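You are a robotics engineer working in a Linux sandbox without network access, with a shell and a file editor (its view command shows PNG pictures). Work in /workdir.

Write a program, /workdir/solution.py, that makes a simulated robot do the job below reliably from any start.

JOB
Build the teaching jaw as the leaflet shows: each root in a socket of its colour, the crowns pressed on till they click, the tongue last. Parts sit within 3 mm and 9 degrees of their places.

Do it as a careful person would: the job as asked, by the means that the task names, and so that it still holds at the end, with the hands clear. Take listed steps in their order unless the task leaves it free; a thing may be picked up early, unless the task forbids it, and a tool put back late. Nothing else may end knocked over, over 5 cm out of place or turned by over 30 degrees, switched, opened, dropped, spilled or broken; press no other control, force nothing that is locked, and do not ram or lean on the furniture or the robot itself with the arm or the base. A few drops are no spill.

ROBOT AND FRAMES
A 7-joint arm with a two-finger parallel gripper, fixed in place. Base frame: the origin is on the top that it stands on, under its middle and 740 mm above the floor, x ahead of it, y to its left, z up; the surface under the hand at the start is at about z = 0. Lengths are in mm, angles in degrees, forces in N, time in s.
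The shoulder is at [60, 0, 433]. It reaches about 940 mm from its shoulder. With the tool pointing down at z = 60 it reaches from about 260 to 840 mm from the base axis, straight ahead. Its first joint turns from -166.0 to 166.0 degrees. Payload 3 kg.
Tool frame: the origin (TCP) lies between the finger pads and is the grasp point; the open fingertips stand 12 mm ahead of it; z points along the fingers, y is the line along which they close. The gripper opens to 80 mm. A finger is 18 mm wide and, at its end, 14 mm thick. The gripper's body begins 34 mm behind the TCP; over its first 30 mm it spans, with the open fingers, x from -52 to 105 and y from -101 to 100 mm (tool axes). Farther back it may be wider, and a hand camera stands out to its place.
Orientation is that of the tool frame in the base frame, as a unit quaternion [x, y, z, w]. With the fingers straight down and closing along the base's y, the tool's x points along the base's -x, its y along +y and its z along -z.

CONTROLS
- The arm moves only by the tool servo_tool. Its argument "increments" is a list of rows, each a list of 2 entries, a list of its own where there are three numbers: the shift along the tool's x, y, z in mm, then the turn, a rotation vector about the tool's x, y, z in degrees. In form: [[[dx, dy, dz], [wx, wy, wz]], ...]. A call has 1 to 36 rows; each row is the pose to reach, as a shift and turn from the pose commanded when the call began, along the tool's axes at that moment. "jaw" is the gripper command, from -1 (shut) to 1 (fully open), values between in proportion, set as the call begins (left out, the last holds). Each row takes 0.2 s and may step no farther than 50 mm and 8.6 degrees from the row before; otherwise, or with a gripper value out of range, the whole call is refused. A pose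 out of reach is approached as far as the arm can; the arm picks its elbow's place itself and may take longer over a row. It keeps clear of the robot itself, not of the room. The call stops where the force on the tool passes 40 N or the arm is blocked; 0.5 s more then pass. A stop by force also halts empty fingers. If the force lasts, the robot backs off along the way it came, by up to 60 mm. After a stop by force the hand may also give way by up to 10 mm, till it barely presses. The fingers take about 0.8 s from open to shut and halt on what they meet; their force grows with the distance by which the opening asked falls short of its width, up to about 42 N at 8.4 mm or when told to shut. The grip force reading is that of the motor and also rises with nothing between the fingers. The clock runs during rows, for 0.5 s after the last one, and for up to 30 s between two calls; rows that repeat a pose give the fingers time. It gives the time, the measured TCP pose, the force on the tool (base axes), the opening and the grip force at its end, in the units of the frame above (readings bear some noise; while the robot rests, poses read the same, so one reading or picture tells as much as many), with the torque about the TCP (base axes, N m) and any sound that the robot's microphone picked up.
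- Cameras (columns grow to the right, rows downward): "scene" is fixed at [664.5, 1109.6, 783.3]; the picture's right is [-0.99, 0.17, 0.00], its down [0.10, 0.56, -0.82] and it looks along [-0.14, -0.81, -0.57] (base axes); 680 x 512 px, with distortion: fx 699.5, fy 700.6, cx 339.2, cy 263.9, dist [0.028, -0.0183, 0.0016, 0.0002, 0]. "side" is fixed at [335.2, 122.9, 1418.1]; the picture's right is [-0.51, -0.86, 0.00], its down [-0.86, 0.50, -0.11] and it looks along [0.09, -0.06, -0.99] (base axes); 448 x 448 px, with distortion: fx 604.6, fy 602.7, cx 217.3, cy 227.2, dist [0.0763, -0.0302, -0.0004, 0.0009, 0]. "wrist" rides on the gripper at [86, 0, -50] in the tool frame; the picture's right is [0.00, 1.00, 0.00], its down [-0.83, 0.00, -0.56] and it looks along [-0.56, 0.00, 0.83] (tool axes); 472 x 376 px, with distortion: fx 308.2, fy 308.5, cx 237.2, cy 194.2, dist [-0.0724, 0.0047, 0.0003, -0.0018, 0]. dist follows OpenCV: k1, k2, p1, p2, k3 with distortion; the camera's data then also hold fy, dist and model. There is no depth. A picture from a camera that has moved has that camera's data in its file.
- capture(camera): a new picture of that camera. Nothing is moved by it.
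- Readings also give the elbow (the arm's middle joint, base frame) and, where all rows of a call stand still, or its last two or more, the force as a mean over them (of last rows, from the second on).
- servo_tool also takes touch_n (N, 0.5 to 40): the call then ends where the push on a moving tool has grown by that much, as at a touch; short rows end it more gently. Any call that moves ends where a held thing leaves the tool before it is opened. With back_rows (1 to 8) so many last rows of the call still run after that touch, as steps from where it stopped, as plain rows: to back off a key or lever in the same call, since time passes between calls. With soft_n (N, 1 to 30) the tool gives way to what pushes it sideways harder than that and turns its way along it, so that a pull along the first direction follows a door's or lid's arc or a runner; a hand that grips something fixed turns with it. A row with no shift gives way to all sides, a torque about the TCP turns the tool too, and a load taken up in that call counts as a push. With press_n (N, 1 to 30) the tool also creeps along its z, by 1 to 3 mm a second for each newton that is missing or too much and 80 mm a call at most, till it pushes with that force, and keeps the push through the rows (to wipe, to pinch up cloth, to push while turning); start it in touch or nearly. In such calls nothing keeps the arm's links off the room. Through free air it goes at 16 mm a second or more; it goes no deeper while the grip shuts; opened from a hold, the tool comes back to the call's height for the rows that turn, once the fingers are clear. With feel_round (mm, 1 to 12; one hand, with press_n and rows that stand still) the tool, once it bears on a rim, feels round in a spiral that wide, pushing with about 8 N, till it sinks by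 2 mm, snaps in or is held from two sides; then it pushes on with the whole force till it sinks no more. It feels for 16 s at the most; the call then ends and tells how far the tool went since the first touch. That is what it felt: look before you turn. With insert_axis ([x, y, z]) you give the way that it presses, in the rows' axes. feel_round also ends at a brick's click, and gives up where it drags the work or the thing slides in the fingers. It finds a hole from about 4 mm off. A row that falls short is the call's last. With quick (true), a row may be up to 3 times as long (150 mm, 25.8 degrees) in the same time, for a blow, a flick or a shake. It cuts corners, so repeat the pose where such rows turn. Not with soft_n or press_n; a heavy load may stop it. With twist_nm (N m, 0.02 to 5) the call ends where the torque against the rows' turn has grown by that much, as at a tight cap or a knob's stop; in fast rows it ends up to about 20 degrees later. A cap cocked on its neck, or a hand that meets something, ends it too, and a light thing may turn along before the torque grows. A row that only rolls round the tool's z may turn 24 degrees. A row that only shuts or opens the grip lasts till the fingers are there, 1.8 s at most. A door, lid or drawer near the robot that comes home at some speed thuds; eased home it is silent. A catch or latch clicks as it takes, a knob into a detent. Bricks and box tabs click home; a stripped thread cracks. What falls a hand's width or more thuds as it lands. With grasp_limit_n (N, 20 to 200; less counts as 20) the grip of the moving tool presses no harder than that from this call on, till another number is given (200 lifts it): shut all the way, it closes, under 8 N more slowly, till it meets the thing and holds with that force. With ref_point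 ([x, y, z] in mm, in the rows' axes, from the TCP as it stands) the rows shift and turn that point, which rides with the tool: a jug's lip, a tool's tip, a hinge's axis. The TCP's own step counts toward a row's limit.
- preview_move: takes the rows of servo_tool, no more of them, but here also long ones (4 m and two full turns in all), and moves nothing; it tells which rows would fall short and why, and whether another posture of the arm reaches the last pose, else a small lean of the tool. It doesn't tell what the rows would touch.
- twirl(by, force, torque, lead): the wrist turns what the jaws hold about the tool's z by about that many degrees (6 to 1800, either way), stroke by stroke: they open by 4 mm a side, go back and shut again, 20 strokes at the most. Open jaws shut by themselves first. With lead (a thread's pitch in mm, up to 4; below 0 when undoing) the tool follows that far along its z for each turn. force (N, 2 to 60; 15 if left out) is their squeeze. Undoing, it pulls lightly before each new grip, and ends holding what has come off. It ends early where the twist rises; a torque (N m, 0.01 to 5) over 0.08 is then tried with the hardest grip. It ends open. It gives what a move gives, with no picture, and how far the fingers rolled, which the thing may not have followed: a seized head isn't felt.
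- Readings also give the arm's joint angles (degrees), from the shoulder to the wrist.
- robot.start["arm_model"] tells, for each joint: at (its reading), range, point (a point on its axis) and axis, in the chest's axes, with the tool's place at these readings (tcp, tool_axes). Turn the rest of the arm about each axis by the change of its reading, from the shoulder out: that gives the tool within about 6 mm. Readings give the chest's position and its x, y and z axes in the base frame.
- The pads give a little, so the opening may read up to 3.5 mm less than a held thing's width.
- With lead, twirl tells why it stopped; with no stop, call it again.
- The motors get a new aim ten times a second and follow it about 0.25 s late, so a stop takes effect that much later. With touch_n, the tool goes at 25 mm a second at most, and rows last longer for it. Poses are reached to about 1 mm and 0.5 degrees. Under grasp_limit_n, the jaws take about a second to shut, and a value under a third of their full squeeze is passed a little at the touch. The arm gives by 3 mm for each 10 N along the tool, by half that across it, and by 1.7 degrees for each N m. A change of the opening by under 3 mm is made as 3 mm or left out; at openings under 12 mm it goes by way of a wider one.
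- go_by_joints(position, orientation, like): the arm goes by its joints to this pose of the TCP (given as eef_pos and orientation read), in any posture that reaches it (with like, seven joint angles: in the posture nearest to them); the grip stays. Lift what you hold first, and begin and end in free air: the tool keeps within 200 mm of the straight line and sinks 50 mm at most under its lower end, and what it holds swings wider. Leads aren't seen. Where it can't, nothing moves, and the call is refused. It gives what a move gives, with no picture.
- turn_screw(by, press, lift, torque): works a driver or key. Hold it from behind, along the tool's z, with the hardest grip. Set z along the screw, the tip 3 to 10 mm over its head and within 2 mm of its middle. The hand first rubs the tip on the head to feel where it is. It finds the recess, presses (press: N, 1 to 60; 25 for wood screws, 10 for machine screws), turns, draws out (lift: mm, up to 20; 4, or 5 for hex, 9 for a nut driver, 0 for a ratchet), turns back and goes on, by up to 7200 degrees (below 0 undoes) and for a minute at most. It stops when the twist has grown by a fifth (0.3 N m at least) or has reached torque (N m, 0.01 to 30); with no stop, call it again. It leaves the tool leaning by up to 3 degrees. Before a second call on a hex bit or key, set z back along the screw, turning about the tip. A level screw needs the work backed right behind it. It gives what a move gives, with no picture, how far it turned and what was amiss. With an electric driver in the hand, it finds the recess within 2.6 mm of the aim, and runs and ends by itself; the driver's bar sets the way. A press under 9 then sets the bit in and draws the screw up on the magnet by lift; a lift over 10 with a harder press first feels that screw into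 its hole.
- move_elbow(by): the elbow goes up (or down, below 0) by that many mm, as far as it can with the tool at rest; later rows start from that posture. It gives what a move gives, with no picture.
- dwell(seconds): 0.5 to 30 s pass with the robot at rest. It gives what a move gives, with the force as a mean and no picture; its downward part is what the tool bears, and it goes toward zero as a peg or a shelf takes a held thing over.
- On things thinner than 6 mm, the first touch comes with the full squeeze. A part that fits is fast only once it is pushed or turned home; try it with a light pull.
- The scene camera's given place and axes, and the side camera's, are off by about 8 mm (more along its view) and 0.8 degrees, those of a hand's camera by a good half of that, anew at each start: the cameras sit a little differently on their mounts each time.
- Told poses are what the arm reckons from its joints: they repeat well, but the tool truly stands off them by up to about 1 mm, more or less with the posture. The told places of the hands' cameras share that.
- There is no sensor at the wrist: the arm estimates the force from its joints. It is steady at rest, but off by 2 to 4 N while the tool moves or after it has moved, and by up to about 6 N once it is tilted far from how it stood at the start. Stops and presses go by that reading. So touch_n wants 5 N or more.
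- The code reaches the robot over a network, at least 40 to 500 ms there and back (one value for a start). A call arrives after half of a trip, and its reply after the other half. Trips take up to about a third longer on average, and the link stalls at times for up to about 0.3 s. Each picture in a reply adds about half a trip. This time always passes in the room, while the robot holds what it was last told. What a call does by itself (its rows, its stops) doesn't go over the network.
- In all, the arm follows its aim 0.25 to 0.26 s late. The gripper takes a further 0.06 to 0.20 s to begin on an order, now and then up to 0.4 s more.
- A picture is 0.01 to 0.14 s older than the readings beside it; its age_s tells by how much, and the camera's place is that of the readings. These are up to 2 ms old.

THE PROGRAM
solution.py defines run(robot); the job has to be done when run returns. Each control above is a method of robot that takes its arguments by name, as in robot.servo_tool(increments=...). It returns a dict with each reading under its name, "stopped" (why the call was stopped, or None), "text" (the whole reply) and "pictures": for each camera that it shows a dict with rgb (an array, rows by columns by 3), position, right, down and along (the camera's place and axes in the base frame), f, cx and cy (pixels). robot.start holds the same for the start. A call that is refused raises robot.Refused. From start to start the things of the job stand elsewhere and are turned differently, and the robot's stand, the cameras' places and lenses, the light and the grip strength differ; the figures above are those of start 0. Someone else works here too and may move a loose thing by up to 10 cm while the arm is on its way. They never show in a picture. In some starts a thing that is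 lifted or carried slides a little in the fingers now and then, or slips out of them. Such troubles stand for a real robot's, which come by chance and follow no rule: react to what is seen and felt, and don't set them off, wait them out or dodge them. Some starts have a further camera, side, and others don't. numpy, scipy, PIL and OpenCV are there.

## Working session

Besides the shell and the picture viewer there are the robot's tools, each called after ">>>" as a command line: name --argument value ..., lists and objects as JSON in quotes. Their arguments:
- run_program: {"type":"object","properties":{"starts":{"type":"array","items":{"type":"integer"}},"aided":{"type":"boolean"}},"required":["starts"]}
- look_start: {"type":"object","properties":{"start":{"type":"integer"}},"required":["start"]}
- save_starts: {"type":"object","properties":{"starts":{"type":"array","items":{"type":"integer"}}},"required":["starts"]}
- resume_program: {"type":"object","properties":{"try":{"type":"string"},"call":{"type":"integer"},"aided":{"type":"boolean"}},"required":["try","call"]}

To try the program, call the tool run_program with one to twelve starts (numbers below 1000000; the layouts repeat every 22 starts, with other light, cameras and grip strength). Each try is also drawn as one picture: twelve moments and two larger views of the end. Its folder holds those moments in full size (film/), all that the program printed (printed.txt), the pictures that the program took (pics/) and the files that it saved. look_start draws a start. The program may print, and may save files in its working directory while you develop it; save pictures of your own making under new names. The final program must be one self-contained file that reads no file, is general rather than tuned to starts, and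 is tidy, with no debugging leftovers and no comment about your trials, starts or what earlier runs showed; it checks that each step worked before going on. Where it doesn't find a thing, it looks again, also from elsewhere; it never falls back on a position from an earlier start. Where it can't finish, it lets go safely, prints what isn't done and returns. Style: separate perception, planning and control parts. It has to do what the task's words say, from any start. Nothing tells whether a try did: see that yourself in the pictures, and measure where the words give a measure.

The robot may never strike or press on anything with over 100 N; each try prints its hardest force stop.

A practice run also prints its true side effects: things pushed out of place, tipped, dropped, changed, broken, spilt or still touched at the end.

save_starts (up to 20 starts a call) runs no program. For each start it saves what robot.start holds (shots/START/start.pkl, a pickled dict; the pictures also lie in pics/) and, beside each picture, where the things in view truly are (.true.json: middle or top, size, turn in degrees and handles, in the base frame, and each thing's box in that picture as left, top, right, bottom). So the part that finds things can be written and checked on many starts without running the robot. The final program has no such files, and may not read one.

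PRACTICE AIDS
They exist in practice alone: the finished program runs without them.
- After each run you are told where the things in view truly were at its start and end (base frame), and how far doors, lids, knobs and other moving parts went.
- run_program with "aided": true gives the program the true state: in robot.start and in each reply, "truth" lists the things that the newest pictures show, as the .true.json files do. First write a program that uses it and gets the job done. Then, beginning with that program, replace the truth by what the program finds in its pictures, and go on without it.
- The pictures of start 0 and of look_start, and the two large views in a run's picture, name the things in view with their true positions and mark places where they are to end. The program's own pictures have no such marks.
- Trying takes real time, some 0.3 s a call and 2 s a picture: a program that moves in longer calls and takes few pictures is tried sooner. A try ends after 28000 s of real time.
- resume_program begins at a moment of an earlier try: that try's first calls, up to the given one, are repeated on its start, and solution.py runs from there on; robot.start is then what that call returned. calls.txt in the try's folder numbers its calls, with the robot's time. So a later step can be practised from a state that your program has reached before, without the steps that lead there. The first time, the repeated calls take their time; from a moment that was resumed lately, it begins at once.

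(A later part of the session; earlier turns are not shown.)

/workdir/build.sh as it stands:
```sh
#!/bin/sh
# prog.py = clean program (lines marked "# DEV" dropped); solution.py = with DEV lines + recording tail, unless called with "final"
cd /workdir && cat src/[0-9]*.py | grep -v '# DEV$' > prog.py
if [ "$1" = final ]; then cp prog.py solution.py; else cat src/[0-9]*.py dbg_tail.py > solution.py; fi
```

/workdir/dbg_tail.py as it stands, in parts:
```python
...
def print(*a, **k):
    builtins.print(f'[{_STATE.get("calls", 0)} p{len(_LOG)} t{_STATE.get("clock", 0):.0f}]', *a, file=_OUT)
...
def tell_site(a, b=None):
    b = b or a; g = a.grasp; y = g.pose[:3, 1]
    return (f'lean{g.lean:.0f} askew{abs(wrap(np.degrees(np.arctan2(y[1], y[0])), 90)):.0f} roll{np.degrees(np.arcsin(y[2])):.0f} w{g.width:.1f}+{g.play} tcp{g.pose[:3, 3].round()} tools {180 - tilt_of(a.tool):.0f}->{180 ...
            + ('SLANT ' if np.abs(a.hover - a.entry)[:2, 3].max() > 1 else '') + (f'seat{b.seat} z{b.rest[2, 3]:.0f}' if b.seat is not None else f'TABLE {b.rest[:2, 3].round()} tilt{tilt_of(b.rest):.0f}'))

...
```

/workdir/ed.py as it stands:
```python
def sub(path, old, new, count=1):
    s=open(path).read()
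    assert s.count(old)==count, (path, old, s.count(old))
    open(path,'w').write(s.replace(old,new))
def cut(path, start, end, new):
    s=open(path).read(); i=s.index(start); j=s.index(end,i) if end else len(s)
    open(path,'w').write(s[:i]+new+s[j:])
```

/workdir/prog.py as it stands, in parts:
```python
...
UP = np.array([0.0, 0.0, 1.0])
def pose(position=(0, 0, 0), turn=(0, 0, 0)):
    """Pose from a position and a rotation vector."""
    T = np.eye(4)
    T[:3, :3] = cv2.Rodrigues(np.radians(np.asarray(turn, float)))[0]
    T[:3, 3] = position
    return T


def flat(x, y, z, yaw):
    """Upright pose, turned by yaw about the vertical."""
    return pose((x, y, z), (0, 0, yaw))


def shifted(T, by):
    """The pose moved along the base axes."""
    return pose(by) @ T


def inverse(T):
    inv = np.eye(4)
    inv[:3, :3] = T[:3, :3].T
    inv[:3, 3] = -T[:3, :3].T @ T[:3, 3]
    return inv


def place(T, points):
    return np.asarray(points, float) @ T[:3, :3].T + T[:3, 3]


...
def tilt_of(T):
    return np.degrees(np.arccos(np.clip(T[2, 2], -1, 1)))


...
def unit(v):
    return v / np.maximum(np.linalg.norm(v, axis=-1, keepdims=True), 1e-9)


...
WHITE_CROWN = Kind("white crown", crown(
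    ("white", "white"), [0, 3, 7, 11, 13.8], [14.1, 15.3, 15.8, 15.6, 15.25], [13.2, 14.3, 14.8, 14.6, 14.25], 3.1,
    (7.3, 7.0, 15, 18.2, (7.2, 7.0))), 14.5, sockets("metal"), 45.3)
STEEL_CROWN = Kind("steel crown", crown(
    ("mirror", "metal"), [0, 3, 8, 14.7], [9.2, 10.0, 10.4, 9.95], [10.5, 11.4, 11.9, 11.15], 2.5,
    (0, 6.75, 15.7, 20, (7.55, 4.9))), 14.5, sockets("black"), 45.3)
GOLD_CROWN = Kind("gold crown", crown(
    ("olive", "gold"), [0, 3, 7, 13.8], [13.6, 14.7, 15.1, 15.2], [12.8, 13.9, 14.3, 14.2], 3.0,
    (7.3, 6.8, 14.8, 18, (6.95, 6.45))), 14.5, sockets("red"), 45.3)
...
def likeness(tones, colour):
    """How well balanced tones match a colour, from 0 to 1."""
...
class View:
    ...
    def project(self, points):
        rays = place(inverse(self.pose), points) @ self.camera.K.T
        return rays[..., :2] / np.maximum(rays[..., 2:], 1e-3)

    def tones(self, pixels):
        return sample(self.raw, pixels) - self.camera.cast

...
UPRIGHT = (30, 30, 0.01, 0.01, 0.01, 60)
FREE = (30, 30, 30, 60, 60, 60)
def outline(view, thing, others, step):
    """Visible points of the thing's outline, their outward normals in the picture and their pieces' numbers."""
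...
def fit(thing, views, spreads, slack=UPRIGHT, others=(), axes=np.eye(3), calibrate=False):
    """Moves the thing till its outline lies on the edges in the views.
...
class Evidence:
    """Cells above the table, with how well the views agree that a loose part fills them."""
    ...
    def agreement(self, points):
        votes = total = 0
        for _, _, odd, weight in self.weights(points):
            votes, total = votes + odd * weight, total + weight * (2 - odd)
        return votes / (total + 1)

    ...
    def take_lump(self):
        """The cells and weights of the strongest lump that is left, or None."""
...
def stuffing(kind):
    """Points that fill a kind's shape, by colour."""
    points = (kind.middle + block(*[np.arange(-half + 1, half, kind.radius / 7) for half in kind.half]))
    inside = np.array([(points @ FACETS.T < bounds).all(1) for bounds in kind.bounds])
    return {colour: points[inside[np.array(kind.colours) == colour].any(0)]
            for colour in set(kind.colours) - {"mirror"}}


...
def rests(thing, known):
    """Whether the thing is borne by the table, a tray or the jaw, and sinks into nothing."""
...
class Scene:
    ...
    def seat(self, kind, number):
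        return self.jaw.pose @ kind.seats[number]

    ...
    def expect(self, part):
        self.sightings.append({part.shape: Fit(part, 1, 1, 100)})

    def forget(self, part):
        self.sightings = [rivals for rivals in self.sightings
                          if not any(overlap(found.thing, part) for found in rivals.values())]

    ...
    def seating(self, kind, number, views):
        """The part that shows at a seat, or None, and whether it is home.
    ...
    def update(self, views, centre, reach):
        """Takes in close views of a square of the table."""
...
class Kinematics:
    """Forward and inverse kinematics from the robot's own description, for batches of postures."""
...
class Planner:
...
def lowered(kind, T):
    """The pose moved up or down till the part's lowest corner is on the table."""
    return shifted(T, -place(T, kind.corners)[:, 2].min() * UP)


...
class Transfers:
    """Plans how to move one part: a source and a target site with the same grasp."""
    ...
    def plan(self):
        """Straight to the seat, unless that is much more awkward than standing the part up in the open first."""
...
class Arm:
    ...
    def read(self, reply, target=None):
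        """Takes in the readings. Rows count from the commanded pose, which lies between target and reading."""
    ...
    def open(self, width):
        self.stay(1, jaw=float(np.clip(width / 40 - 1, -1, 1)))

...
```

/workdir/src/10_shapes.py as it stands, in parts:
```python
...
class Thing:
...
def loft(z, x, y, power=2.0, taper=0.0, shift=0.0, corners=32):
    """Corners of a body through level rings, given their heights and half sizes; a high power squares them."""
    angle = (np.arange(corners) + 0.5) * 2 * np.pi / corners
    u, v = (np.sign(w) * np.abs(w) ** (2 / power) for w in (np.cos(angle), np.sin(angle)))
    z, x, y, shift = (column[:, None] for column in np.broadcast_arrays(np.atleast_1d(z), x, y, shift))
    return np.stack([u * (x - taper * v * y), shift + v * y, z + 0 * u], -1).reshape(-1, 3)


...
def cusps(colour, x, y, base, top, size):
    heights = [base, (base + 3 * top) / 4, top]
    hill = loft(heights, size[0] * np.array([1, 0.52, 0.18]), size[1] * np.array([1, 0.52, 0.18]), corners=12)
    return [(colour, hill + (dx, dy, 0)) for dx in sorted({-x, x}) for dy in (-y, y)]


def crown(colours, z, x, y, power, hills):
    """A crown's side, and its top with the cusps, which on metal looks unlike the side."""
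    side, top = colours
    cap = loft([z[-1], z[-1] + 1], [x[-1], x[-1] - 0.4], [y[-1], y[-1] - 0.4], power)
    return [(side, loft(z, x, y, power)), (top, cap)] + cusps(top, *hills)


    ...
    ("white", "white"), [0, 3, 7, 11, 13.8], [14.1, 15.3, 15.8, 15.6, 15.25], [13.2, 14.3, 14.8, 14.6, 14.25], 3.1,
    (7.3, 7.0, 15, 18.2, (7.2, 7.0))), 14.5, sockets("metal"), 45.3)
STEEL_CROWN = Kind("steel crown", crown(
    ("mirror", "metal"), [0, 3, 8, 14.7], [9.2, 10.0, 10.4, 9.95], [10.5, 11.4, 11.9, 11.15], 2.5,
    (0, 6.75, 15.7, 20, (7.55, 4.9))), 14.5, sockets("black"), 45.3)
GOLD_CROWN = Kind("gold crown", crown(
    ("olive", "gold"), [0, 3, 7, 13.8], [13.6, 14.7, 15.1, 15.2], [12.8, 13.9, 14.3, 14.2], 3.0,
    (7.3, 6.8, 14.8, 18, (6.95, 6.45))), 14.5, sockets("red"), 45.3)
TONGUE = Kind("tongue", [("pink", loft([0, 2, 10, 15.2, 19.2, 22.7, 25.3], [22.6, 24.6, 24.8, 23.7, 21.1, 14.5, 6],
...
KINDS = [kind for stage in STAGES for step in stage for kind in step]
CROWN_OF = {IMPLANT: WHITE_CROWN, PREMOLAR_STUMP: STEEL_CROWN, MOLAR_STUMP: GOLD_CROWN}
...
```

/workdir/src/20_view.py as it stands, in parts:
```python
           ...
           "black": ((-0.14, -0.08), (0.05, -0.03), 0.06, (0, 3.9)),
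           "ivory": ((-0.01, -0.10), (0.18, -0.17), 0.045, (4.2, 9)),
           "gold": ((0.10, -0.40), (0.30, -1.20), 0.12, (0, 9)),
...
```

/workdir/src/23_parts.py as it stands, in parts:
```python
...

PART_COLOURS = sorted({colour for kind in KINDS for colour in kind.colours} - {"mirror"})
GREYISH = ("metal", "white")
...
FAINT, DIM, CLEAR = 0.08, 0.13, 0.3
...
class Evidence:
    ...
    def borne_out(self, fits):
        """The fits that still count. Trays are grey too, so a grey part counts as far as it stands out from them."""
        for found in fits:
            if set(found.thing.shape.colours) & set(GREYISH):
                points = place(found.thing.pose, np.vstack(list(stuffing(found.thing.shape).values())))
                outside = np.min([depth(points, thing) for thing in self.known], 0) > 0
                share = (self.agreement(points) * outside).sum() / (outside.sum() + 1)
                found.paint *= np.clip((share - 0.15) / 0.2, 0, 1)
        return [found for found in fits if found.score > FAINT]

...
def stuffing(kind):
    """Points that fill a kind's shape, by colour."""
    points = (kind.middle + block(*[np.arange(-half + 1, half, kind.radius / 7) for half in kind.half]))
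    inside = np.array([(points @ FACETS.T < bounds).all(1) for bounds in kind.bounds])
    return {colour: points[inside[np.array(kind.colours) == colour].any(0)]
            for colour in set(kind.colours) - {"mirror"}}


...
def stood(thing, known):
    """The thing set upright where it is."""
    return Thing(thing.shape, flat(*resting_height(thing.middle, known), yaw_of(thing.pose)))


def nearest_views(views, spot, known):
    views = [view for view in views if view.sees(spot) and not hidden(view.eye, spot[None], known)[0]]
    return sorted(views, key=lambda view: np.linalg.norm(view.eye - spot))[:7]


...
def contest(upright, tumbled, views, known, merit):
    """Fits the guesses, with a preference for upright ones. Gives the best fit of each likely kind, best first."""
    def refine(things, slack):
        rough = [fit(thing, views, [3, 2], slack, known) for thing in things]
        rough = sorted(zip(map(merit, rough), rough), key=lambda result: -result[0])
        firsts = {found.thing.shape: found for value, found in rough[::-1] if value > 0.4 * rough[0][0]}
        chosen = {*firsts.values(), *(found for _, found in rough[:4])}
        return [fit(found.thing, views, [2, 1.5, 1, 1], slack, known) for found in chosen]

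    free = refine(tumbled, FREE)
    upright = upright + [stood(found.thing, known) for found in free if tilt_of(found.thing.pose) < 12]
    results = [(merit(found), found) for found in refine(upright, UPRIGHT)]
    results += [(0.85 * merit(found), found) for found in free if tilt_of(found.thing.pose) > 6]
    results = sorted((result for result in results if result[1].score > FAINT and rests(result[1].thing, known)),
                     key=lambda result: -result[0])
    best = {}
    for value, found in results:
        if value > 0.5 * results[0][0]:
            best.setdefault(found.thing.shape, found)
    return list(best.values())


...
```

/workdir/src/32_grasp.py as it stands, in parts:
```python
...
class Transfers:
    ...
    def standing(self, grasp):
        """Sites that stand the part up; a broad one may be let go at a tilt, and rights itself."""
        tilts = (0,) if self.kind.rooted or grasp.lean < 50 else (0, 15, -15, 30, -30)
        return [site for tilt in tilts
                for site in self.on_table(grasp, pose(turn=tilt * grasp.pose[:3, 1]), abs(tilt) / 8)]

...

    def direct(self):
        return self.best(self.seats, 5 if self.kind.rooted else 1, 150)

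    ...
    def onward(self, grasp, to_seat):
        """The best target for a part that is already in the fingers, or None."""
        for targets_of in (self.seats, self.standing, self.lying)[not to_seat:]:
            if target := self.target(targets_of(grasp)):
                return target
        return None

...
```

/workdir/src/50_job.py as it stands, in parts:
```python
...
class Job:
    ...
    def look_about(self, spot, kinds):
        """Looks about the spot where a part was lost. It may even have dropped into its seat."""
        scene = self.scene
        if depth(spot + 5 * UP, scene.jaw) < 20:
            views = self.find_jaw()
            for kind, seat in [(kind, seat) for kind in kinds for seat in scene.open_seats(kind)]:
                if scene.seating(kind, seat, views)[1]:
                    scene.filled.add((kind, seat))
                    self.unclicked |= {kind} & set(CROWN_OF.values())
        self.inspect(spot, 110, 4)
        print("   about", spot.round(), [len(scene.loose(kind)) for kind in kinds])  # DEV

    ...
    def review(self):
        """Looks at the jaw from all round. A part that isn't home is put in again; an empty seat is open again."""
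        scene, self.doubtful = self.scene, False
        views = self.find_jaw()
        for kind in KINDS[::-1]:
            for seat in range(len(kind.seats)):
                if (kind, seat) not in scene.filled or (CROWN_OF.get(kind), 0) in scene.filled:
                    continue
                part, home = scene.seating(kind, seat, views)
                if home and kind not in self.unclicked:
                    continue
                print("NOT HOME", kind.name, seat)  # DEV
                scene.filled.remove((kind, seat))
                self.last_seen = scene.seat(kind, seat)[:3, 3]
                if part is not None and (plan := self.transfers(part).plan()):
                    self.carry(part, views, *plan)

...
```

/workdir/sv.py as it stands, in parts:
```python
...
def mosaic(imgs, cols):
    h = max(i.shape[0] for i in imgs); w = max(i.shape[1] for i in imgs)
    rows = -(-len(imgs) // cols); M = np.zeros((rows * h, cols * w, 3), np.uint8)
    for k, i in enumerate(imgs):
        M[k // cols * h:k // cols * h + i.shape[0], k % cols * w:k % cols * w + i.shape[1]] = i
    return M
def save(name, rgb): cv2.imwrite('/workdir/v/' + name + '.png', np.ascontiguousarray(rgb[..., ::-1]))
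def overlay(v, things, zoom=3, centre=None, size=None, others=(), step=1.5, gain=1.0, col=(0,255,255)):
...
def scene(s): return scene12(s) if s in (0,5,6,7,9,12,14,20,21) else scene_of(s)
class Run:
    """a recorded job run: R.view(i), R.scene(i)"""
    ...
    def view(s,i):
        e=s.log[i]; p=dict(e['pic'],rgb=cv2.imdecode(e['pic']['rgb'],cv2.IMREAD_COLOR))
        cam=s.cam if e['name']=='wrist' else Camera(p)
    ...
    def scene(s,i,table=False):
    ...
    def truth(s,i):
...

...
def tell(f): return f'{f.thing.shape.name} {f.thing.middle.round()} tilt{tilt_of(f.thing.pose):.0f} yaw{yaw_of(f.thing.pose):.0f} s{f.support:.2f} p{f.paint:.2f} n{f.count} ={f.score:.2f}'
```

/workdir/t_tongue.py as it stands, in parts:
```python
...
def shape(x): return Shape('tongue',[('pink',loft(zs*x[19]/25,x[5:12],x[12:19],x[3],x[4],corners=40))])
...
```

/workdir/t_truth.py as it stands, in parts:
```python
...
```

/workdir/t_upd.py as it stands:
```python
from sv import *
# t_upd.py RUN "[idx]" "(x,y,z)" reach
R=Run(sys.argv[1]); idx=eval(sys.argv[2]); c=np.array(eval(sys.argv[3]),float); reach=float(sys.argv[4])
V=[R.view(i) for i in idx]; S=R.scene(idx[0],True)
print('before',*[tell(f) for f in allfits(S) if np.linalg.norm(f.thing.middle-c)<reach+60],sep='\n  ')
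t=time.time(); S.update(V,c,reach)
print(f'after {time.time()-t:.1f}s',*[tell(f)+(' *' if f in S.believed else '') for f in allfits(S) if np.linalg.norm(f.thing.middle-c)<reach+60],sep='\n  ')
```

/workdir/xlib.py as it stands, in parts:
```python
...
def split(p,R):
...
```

View /workdir/v/b.png

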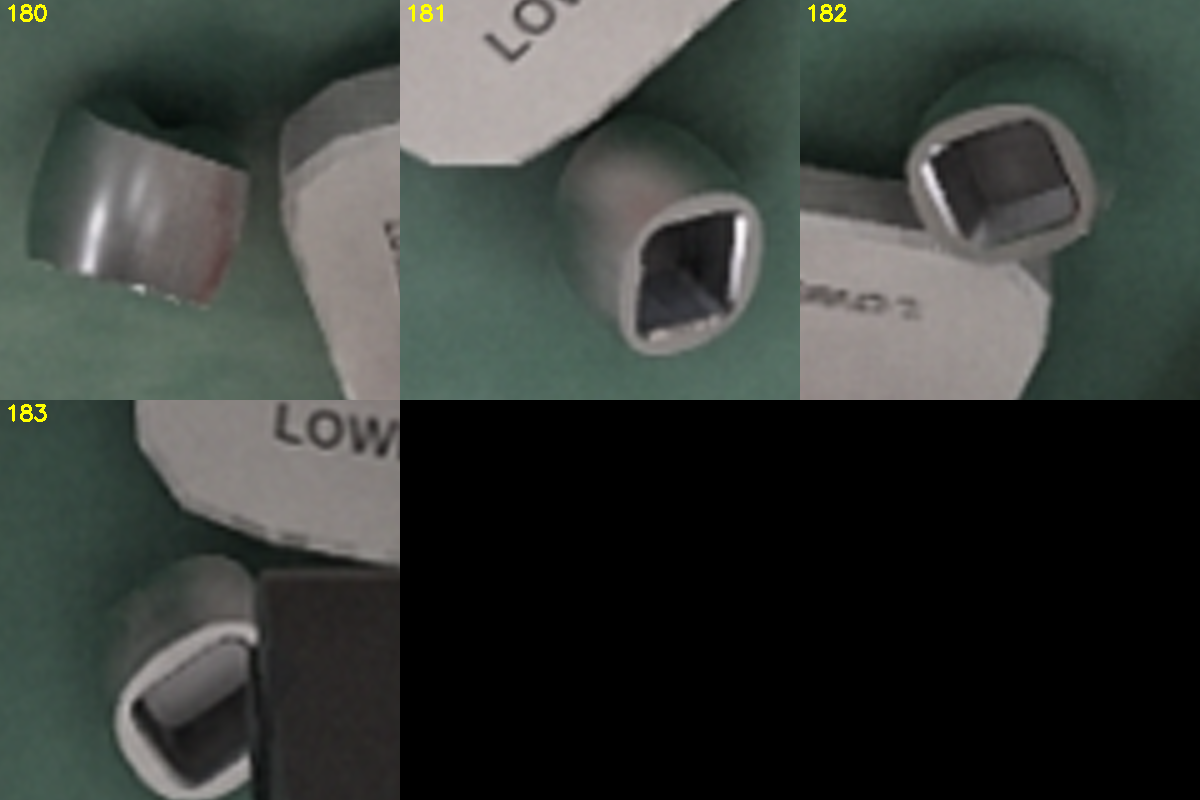

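View /workdir/v/a.png

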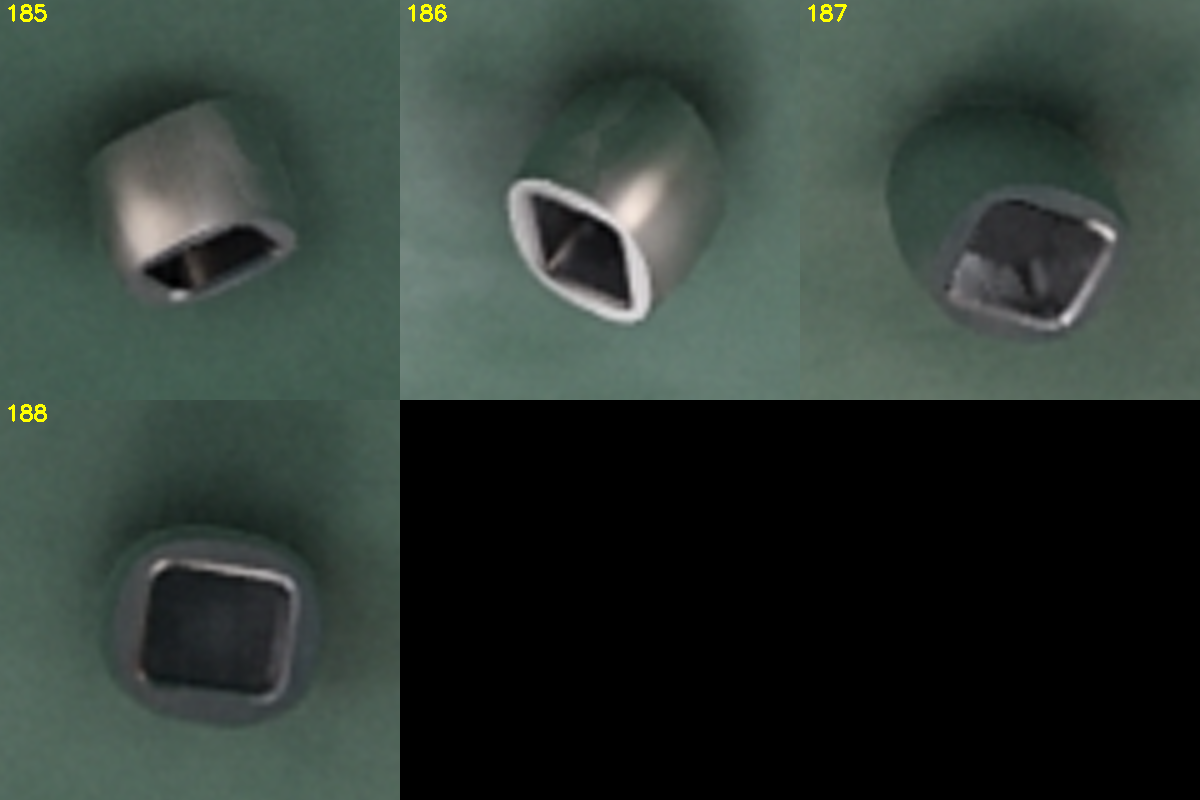

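```bash
cd /workdir; export OMP_NUM_THREADS=1; cat > t_ed.py <<'E'
from ed import *
sub('src/10_shapes.py', '''def crown(colours, z, x, y, power, hills):
    """A crown's side, and its top with the cusps, which on metal looks unlike the side."""
    side, top = colours
    cap = loft([z[-1], z[-1] + 1], [x[-1], x[-1] - 0.4], [y[-1], y[-1] - 0.4], power)
    return [(side, loft(z, x, y, power)), (top, cap)] + cusps(top, *hills)
''', '''def crown(colours, z, x, y, power, hills, mouth):
    """A crown's side, its ends, which on metal look unlike the side, the mouth of its hollow, and its cusps."""
    side, end = colours
    cap = loft([z[-1], z[-1] + 1], [x[-1], x[-1] - 0.4], [y[-1], y[-1] - 0.4], power)
    return [(side, loft(z, x, y, power)), (end, cap), (end, loft([-0.1, 0], x[0] - 0.6, y[0] - 0.6, power)),
            ("hollow", loft([-0.2, -0.1], *mouth, 14, corners=16))] + cusps(end, *hills)
''')
sub('src/10_shapes.py', '(7.3, 7.0, 15, 18.2, (7.2, 7.0))), 14.5', '(7.3, 7.0, 15, 18.2, (7.2, 7.0)), (8.3, 6.85)), 14.5')
sub('src/10_shapes.py', '(0, 6.75, 15.7, 20, (7.55, 4.9))), 14.5', '(0, 6.75, 15.7, 20, (7.55, 4.9)), (6.25, 7.5)), 14.5')
sub('src/10_shapes.py', '(7.3, 6.8, 14.8, 18, (6.95, 6.45))), 14.5', '(7.3, 6.8, 14.8, 18, (6.95, 6.45)), (10.5, 9.55)), 14.5')
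sub('src/20_view.py', '''           "ivory": (''', '''           "hollow": ((0.0, 0.0), (0.20, -0.90), 0.14, (0, 4.4)),
           "ivory": (''')
sub('src/23_parts.py', '''PART_COLOURS = sorted({colour for kind in KINDS for colour in kind.colours} - {"mirror"})''',
 '''PART_COLOURS = sorted({colour for kind in KINDS for colour in kind.colours} - {"mirror", "hollow"})''')
sub('src/23_parts.py', '''for colour in set(kind.colours) - {"mirror"}}''', '''for colour in PART_COLOURS if colour in kind.colours}''')
sub('src/23_parts.py', '''def nearest_views(''', '''def upended(thing):
    """The thing turned end over end where it is, with either of its sides in front."""
    centre = pose(thing.shape.middle)
    return [Thing(thing.shape, thing.pose @ centre @ pose(turn=180 * axis) @ inverse(centre))
            for axis in unit(np.array([(1, 0, 0), (1, 1, 0)]))]


def nearest_views(''')
sub('src/23_parts.py', '''    """Fits the guesses, with a preference for upright ones. Gives the best fit of each likely kind, best first."""
''', '''    """Gives the best fit of each likely kind, best first. Upright ones are preferred; crowns are tried both ways up."""
''')
sub('src/23_parts.py', '''    results = [(merit(found), found) for found in refine(upright, UPRIGHT)]
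''', '''    erect = refine(upright, UPRIGHT)
    crowns = [found for found in free + erect if found.thing.shape in CROWN_OF.values() and found.score > FAINT]
    free += refine([thing for found in sorted(crowns, key=merit)[-4:] for thing in upended(found.thing)], FREE)
    results = [(merit(found), found) for found in erect]
''')
sub('src/32_grasp.py', '''    def direct(self):''', '''    def dropping(self, grasp):
        """Sites that let the part fall a little, for when the fingertips reach past its foot."""
        return [replace(site, rest=shifted(site.rest, rise * UP), cost=site.cost + rise)
                for site in self.standing(grasp) for rise in (4, 8, 12)]

    def direct(self):''')
sub('src/32_grasp.py', "(self.seats, self.standing, self.lying)[not to_seat:]", "(self.seats, self.standing, self.lying, self.dropping)[not to_seat:]")
sub('src/50_job.py', '''It may even have dropped into its seat."""''', '''It may even have dropped into or onto its seat."""''')
sub('src/50_job.py', '''                if scene.seating(kind, seat, views)[1]:
                    scene.filled.add((kind, seat))
''', '''                part, home = scene.seating(kind, seat, views)
                if part is not None:
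                    self.doubtful |= not home
                    scene.filled.add((kind, seat))
''')
E
python t_ed.py; ./build.sh; python t_upd.py 019_start46 "[180,181,182]" "(432.7,341.3,11)" 70; python t_upd.py 019_start46 "[185,186,187]" "(419,422,10)" 70;  python t_upd.py 019_start46 "[176,177,178,179]" "(454,476,0)" 140; python t_upd.py 019_start46 "[172,173,174]" "(737,209,10)" 70; python t_truth.py 019_start46 "steel" | tail -12
```

```text
before
  steel crown [428. 347.  10.] tilt0 yaw-7 s0.25 p0.67 n123 =0.13
after 1.4s
  steel crown [428. 347.   9.] tilt150 yaw176 s0.39 p0.56 n304 =0.19 *
before
  steel crown [400. 425.  10.] tilt0 yaw180 s1.00 p1.00 n100 =0.71
after 1.4s
before
after 2.9s
  steel crown [427. 349.   8.] tilt152 yaw-9 s0.38 p0.32 n210 =0.10 *
before
  gold crown [798. 278.   9.] tilt0 yaw-16 s0.63 p0.79 n354 =0.45
  steel crown [738. 209.  10.] tilt0 yaw65 s0.42 p0.85 n231 =0.31
after 3.5s
  gold crown [798. 277.   9.] tilt0 yaw-15 s0.65 p0.80 n409 =0.47 *
  steel crown [738. 210.  10.] tilt0 yaw64 s0.56 p0.80 n150 =0.35 *
```

```bash
cd /workdir; export OMP_NUM_THREADS=1; cat > t_tmp.py <<'E'
from sv import *
R=Run('019_start46')
for i in (180,181,185,186,188):
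    for t in R.truth(i):
        if 'steel' in t['name'] or 'crown' in t['name']: print(i,{k:v for k,v in t.items() if k!='box'})
idx=[185,186,187]; V=[R.view(i) for i in idx]; S=R.scene(185,True)
ims=[]
for yaw in (10,100):
    th=Thing(STEEL_CROWN,flat(419,422,20,yaw)@pose(turn=(180,0,0)))
    f=fit(th,V,[3,2,1.5,1,1],FREE,S.standing); print(tell(f), rests(f.thing,S.standing))
    ev=Evidence(V,S.standing,S.table,np.array([350,350]),np.array([490,490]))
    points = place(f.thing.pose, np.vstack(list(stuffing(f.thing.shape).values())))
    print('share',ev.agreement(points).mean(), 'lump', ev.take_lump() and len(ev.take_lump()[0]))
    ims+=[overlay(v,[f.thing],5,(419,422,10),80,step=1.5) for v in V]
    for v in V:
        p,n,k=outline(v,f.thing,[],2); px=v.project(p); cols=np.array(f.thing.shape.colours)[k]
        sc=v.camera.K[0,0]/np.linalg.norm(f.thing.middle-v.eye)
        inner=v.tones(px-n*max(1.6,1.2*sc))
        for c in set(cols): print('   ',c,(cols==c).sum(),np.median(inner[cols==c],0),likeness(inner[cols==c],c).mean().round(2))
save('a',mosaic(ims,3))
E
python t_tmp.py
```

```text
steel crown [416. 421.   9.] tilt150 yaw2 s0.43 p0.66 n318 =0.25 True
share 0.16876392 lump 74
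    metal 67 [ 4.24 -0.08 -0.  ] 0.49
    hollow 33 [ 3.54 -0.03  0.03] 0.88
    metal 70 [ 4.47 -0.02  0.01] 0.55
    hollow 37 [ 4.02 -0.    0.04] 0.83
    metal 66 [ 4.36 -0.08  0.01] 0.47
    hollow 46 [ 4.11 -0.03  0.04] 0.77
steel crown [416. 422.   9.] tilt146 yaw98 s0.35 p0.58 n314 =0.18 True
share 0.17558195 lump 74
    metal 60 [ 3.99 -0.09 -0.  ] 0.34
    hollow 31 [ 3.64 -0.03  0.04] 0.87
    metal 71 [ 4.52 -0.03  0.01] 0.51
    hollow 38 [ 3.94 -0.    0.04] 0.67
    metal 67 [ 4.18 -0.26 -0.08] 0.33
    hollow 47 [ 4.34 -0.03  0.03] 0.74
```

View /workdir/v/a.png

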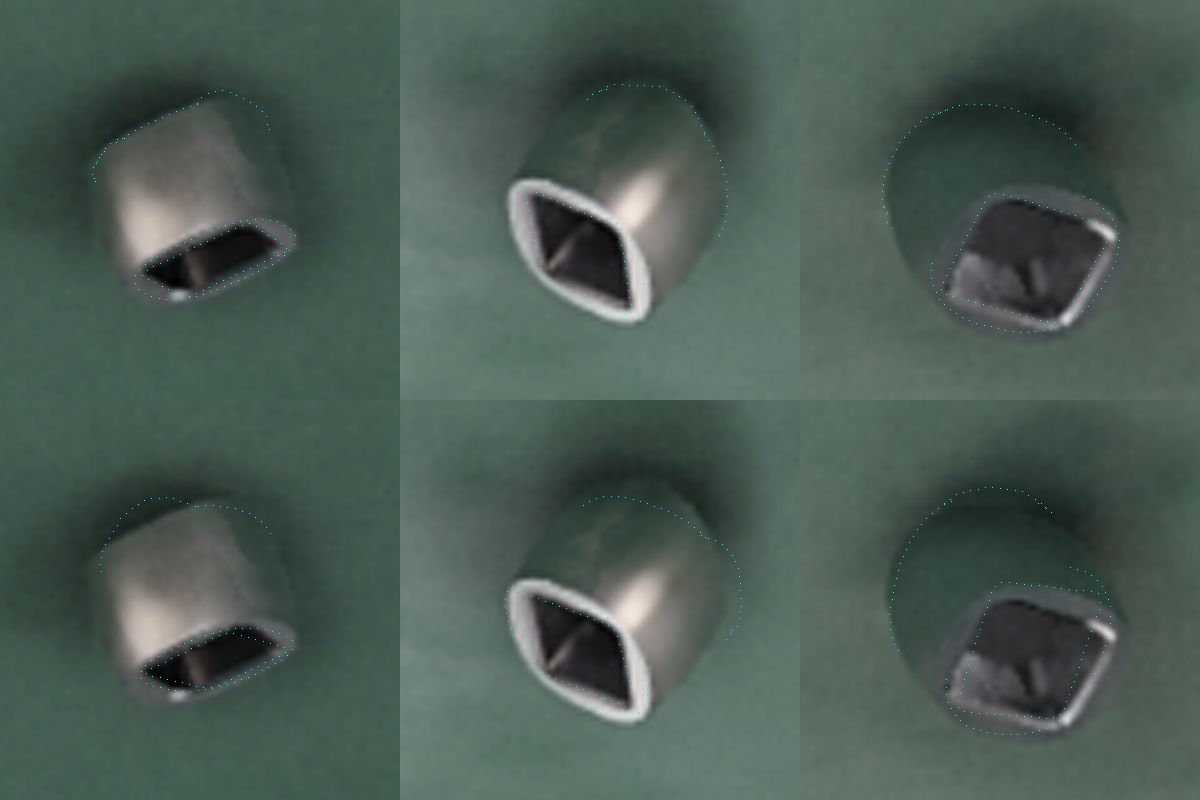

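```bash
cd /workdir; export OMP_NUM_THREADS=1; cat > t_ed.py <<'E'
from ed import *
sub('src/23_parts.py', '''                points = place(found.thing.pose, np.vstack(list(stuffing(found.thing.shape).values())))
''', '''                top_up = found.thing if tilt_of(found.thing.pose) < 100 else upended(found.thing)[0]
                points = place(top_up.pose, np.vstack(list(stuffing(top_up.shape).values())))
''')
E
python t_ed.py; ./build.sh; python t_upd.py 019_start46 "[180,181,182]" "(432.7,341.3,11)" 70; python t_upd.py 019_start46 "[185,186,187]" "(419,422,10)" 70;  python t_upd.py 019_start46 "[176,177,178,179]" "(454,476,0)" 140
cat > t_tmp.py <<'E'
from sv import *
exec(open('dbg_tail.py').read().split('def tell_site')[1].join(['def tell_site','']))
R=Run('019_start46'); P=Planner(Kinematics(R.L['start']))
for idx,c in (([180,181,182],(432.7,341.3,11)),([185,186,187],(419,422,10))):
    V=[R.view(i) for i in idx]; S=R.scene(idx[0],True); S.update(V,np.array(c),70)
    part=[p for p in S.parts if p.shape is STEEL_CROWN][0]
    for k in range(3):
        t=time.time(); plan=Transfers(P,S,part,np.array(R.log[idx[-1]]['joints'])).plan()
        print(f'tilt {tilt_of(part.pose):.0f} {time.time()-t:.1f}s', plan and tell_site(*plan))
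        if not plan or plan[1].seat is not None: break
        S.forget(part); part=Thing(part.shape,plan[1].rest); part=stood(part,[]) if tilt_of(part.pose)<40 else part; S.expect(part)
for kind in (GOLD_CROWN,WHITE_CROWN):
    S=R.scene(185,True); S.sightings=[]; S.filled.discard((kind,0)); part=Thing(kind,lowered(kind,flat(419,422,0,20)@pose(turn=(180,0,0)))); S.expect(part)
    for k in range(3):
        t=time.time(); plan=Transfers(P,S,part,np.array(R.log[idx[-1]]['joints'])).plan()
        print(f'tilt {tilt_of(part.pose):.0f} {time.time()-t:.1f}s', plan and tell_site(*plan))
        if not plan or plan[1].seat is not None: break
        S.forget(part); part=Thing(part.shape,plan[1].rest); part=stood(part,[]) if tilt_of(part.pose)<40 else part; S.expect(part)
E
python t_tmp.py
```

```text
before
  steel crown [428. 347.  10.] tilt0 yaw-7 s0.25 p0.67 n123 =0.13
after 1.4s
  steel crown [428. 347.   9.] tilt150 yaw176 s0.39 p0.61 n304 =0.21 *
before
  steel crown [400. 425.  10.] tilt0 yaw180 s1.00 p1.00 n100 =0.71
after 1.4s
  steel crown [416. 421.   9.] tilt150 yaw3 s0.43 p0.66 n318 =0.25 *
before
after 2.8s
  steel crown [427. 349.   8.] tilt152 yaw-9 s0.38 p0.52 n210 =0.17 *
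tilt 150 84.9s None
tilt 150 100.3s lean105 askew0 roll0 w23.6+9 tcp[-7. -0.  2.] tools 45->15 cost7.4 TABLE [380. 459.] tilt90
tilt 90 10.4s lean65 askew0 roll0 w23.6+9 tcp[-7.  0. 14.] tools 25->50 cost7.2 TABLE [325. 450.] tilt15
tilt 0 2.1s lean0 askew0 roll0 w23.6+9 tcp[ 0. -0. 14.] tools 0->0 cost1.2 seat0 z45
tilt 180 81.9s None
tilt 180 82.1s None
```

```bash
cd /workdir; grep -n "" runs/019_start51/out.txt | sed -n '/premolar \[8/,$p' | cut -c1-230 | head -40; for r in runs/01[4-9]_start*; do s=${r##*start}; l=$((s%22)); if [ $l = 7 ] || [ $l = 9 ]; then echo $r; grep -A3 "premolar \[8[5-9]" $r/out.txt | cut -c1-200 | head -8; fi; done
```

```text
95:[293 p90 t734] premolar [857.4  68.1  24. ] yaw 80 tilt 0 lean22 askew30 roll20 w26.1+5.5 tcp[ 2.  1. 41.] tools 22->22 cost13.6 TABLE [425. 375.] tilt0
96:[296 p91 t770]    hover 0.66 0.67 111 [0.6 0.6] [0.2 0.1] 0.56 0.74
97:[301 p91 t781]    grip 23.8 26.1
98:[301 p91 t781] SETBACK the fingers didn't close on the premolar
99:[314 p95 t808]    about [857.  68.  24.] [1]
100:[321 p98 t829]    close 0.63 0.86 n277 =0.47
101:[321 p98 t829] DRAG premolar [857.  67.   9.] [-35.  61.   0.] lean53 askew13 roll-51 w0.0+0 tcp[28. -1. 36.] tools 30->30 cost11.7 TABLE [830. 105.] tilt82
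102:[343 p102 t908]    about [840.  97.   9.] [1]
103:[349 p105 t924]    close 0.65 0.87 n233 =0.48
104:[349 p105 t924] DRAG premolar [867.  58.  11.] [-35.  61.   0.] lean44 askew4 roll-43 w0.0+0 tcp[-8. 30. 42.] tools 40->40 cost14.9 TABLE [843.  97.] tilt81
105:[372 p109 t1009]    about [850.  88.  11.] [1]
106:[379 p112 t1029]    close 0.60 0.81 n261 =0.42
107:[379 p112 t1029] DRAG premolar [865.  39.  11.] [-35.  61.   0.] lean58 askew41 roll-57 w0.0+0 tcp[-19. -24.  33.] tools 30->30 cost13.9 TABLE [840.  78.] tilt86
108:[403 p116 t1116]    about [847.  69.  11.] [1]
109:[409 p119 t1128]    close 0.59 0.82 n232 =0.41
110:[409 p119 t1128] DRAG premolar [879.  35.   8.] [-35.  61.   0.] lean44 askew3 roll-43 w0.0+0 tcp[29.  6. 39.] tools 40->40 cost22.2 TABLE [855.  75.] tilt82
111:[432 p123 t1212]    about [861.  66.   8.] [1]
112:[440 p126 t1230]    close 0.56 0.86 n223 =0.41
113:[440 p126 t1230]    leeway 4
114:[440 p126 t1230]    leeway 8
115:[440 p126 t1230] SETBACK there is no way to take the premolar
116:[448 p129 t1273]    close 0.57 0.83 n219 =0.40
117:[448 p129 t1273]    leeway 4
118:[448 p129 t1273]    leeway 8
119:[448 p129 t1273] SETBACK there is no way to take the premolar
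120:[456 p132 t1314]    close 0.56 0.84 n226 =0.40
121:[456 p132 t1314]    leeway 4
122:[456 p132 t1314]    leeway 8
123:[456 p132 t1314] SETBACK there is no way to take the premolar
124:[464 p135 t1358]    close 0.58 0.84 n218 =0.41
125:[464 p135 t1358]    leeway 4
126:[464 p135 t1358]    leeway 8
127:[464 p135 t1358] SETBACK there is no way to take the premolar
128:[475 p139 t1408]    unmoved jaw 0.27 n285 [3.3 0.2]
129:[475 p139 t1408]    unmoved tray 0.59 n503 [0.9 0. ]
130:[475 p139 t1408]    search [620. 256.   8.] [1]
131:[483 p143 t1428]    unmoved jaw 0.29 n293 [3.  0.4]
132:[483 p143 t1428]    unmoved tray 0.59 n501 [0.8 0. ]
133:[483 p143 t1428]    search [329. -75.   8.] [1]
134:[491 p147 t1454]    unmoved jaw 0.49 n944 [0.3 0. ]
runs/014_start9
[575 p234 t1258] premolar [867.3  45.8  24. ] yaw -143 tilt 0 lean22 askew30 roll-10 w23.2 tcp[ -4. -10.  48.] tools 22->22 cost18.3 seat2 z30
[575 p234 t1258]    NO ROUTE [ 22.7  69.6 -18.8  63.4 -14.1  42.2  87. ] [  7.  69.   1.  56. -28.  49. -71.]
[575 p234 t1258] SETBACK the arm finds no way to the premolar
[584 p237 t1294] premolar [867.5  45.8  24. ] yaw 39 tilt 0 lean22 askew15 roll20 w28.3 tcp[-4.  2. 39.] tools 22->22 cost10.4 TABLE [350. 300.] tilt0
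[587 p238 t1327]    hover 0.63 0.84 109 [0.1 0.4] [0.1 0.1] 0.57 0.75
[591 p238 t1336]    grip 23.1 28.3
[596 p239 t1345]    hold 0.14 [-1.3 12.6 -2.3] [ 18.3  -1.2 -13.7] | 0.36 [ 1.7 11.5 -4.9] [18.1 -3.4 -8.1] flip 0.00
runs/015_start29
[276 p83 t576] premolar [857.8  68.2  24. ] yaw 81 tilt 0 lean22 askew30 roll20 w26.1+5.5 tcp[ 2.  1. 41.] tools 22->22 cost13.6 TABLE [425. 375.] tilt0
[276 p83 t576]    NO ROUTE [ 12.2  71.4 -11.   34.   -8.7  77.8 -79.8] [  24.   68.  -26.   67.    9.   36. -192.]
[276 p83 t576] SETBACK the arm finds no way to the premolar
[284 p86 t617] premolar [857.5  68.1  24. ] yaw -100 tilt 0 lean22 askew0 roll20 w27.8+5.5 tcp[-9. -3. 44.] tools 22->22 cost15.1 TABLE [500. 475.] tilt0
[286 p87 t650]    hover 0.67 0.89 120 [0.4 0.5] [0.1 0. ] 0.59 0.81
[290 p87 t658]    grip 23.4 27.8
[295 p88 t666]    hold 0.37 [ 0.6  7.7 -2.8] [11.2 -0.5  0.8]
runs/018_start31
[262 p84 t509] premolar [867.6  46.9  24. ] yaw 37 tilt 0 lean22 askew15 roll20 w28.3+5.5 tcp[-4.  2. 39.] tools 22->22 cost12.7 TABLE [350. 300.] tilt0
[265 p85 t542]    hover 0.63 0.62 104 [0.5 0.4] [0.2 0.3] 0.54 0.65
[270 p85 t551]    grip 26.0 28.3
[275 p86 t559]    hold 0.24 [-0.5  7.5 -2.4] [10.9 -0.9 -7.5]
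runs/019_start31
[263 p84 t506] premolar [867.3  47.2  24. ] yaw 36 tilt 0 lean22 askew15 roll20 w28.3+5.5 tcp[-4.  2. 39.] tools 22->22 cost12.7 TABLE [350. 300.] tilt0
[266 p85 t539]    hover 0.63 0.58 104 [0.3 0.5] [0.2 1.9] 0.50 0.62
[274 p85 t550]    grip 25.7 28.3
[279 p86 t560]    hold 0.20 [-0.7  7.5 -3. ] [10.9 -0.9 -7.9]
runs/019_start51
[293 p90 t734] premolar [857.4  68.1  24. ] yaw 80 tilt 0 lean22 askew30 roll20 w26.1+5.5 tcp[ 2.  1. 41.] tools 22->22 cost13.6 TABLE [425. 375.] tilt0
[296 p91 t770]    hover 0.66 0.67 111 [0.6 0.6] [0.2 0.1] 0.56 0.74
[301 p91 t781]    grip 23.8 26.1
[301 p91 t781] SETBACK the fingers didn't close on the premolar
--
[321 p98 t829] DRAG premolar [857.  67.   9.] [-35.  61.   0.] lean53 askew13 roll-51 w0.0+0 tcp[28. -1. 36.] tools 30->30 cost11.7 TABLE [830. 105.] tilt82
[343 p102 t908]    about [840.  97.   9.] [1]
[349 p105 t924]    close 0.65 0.87 n233 =0.48
```

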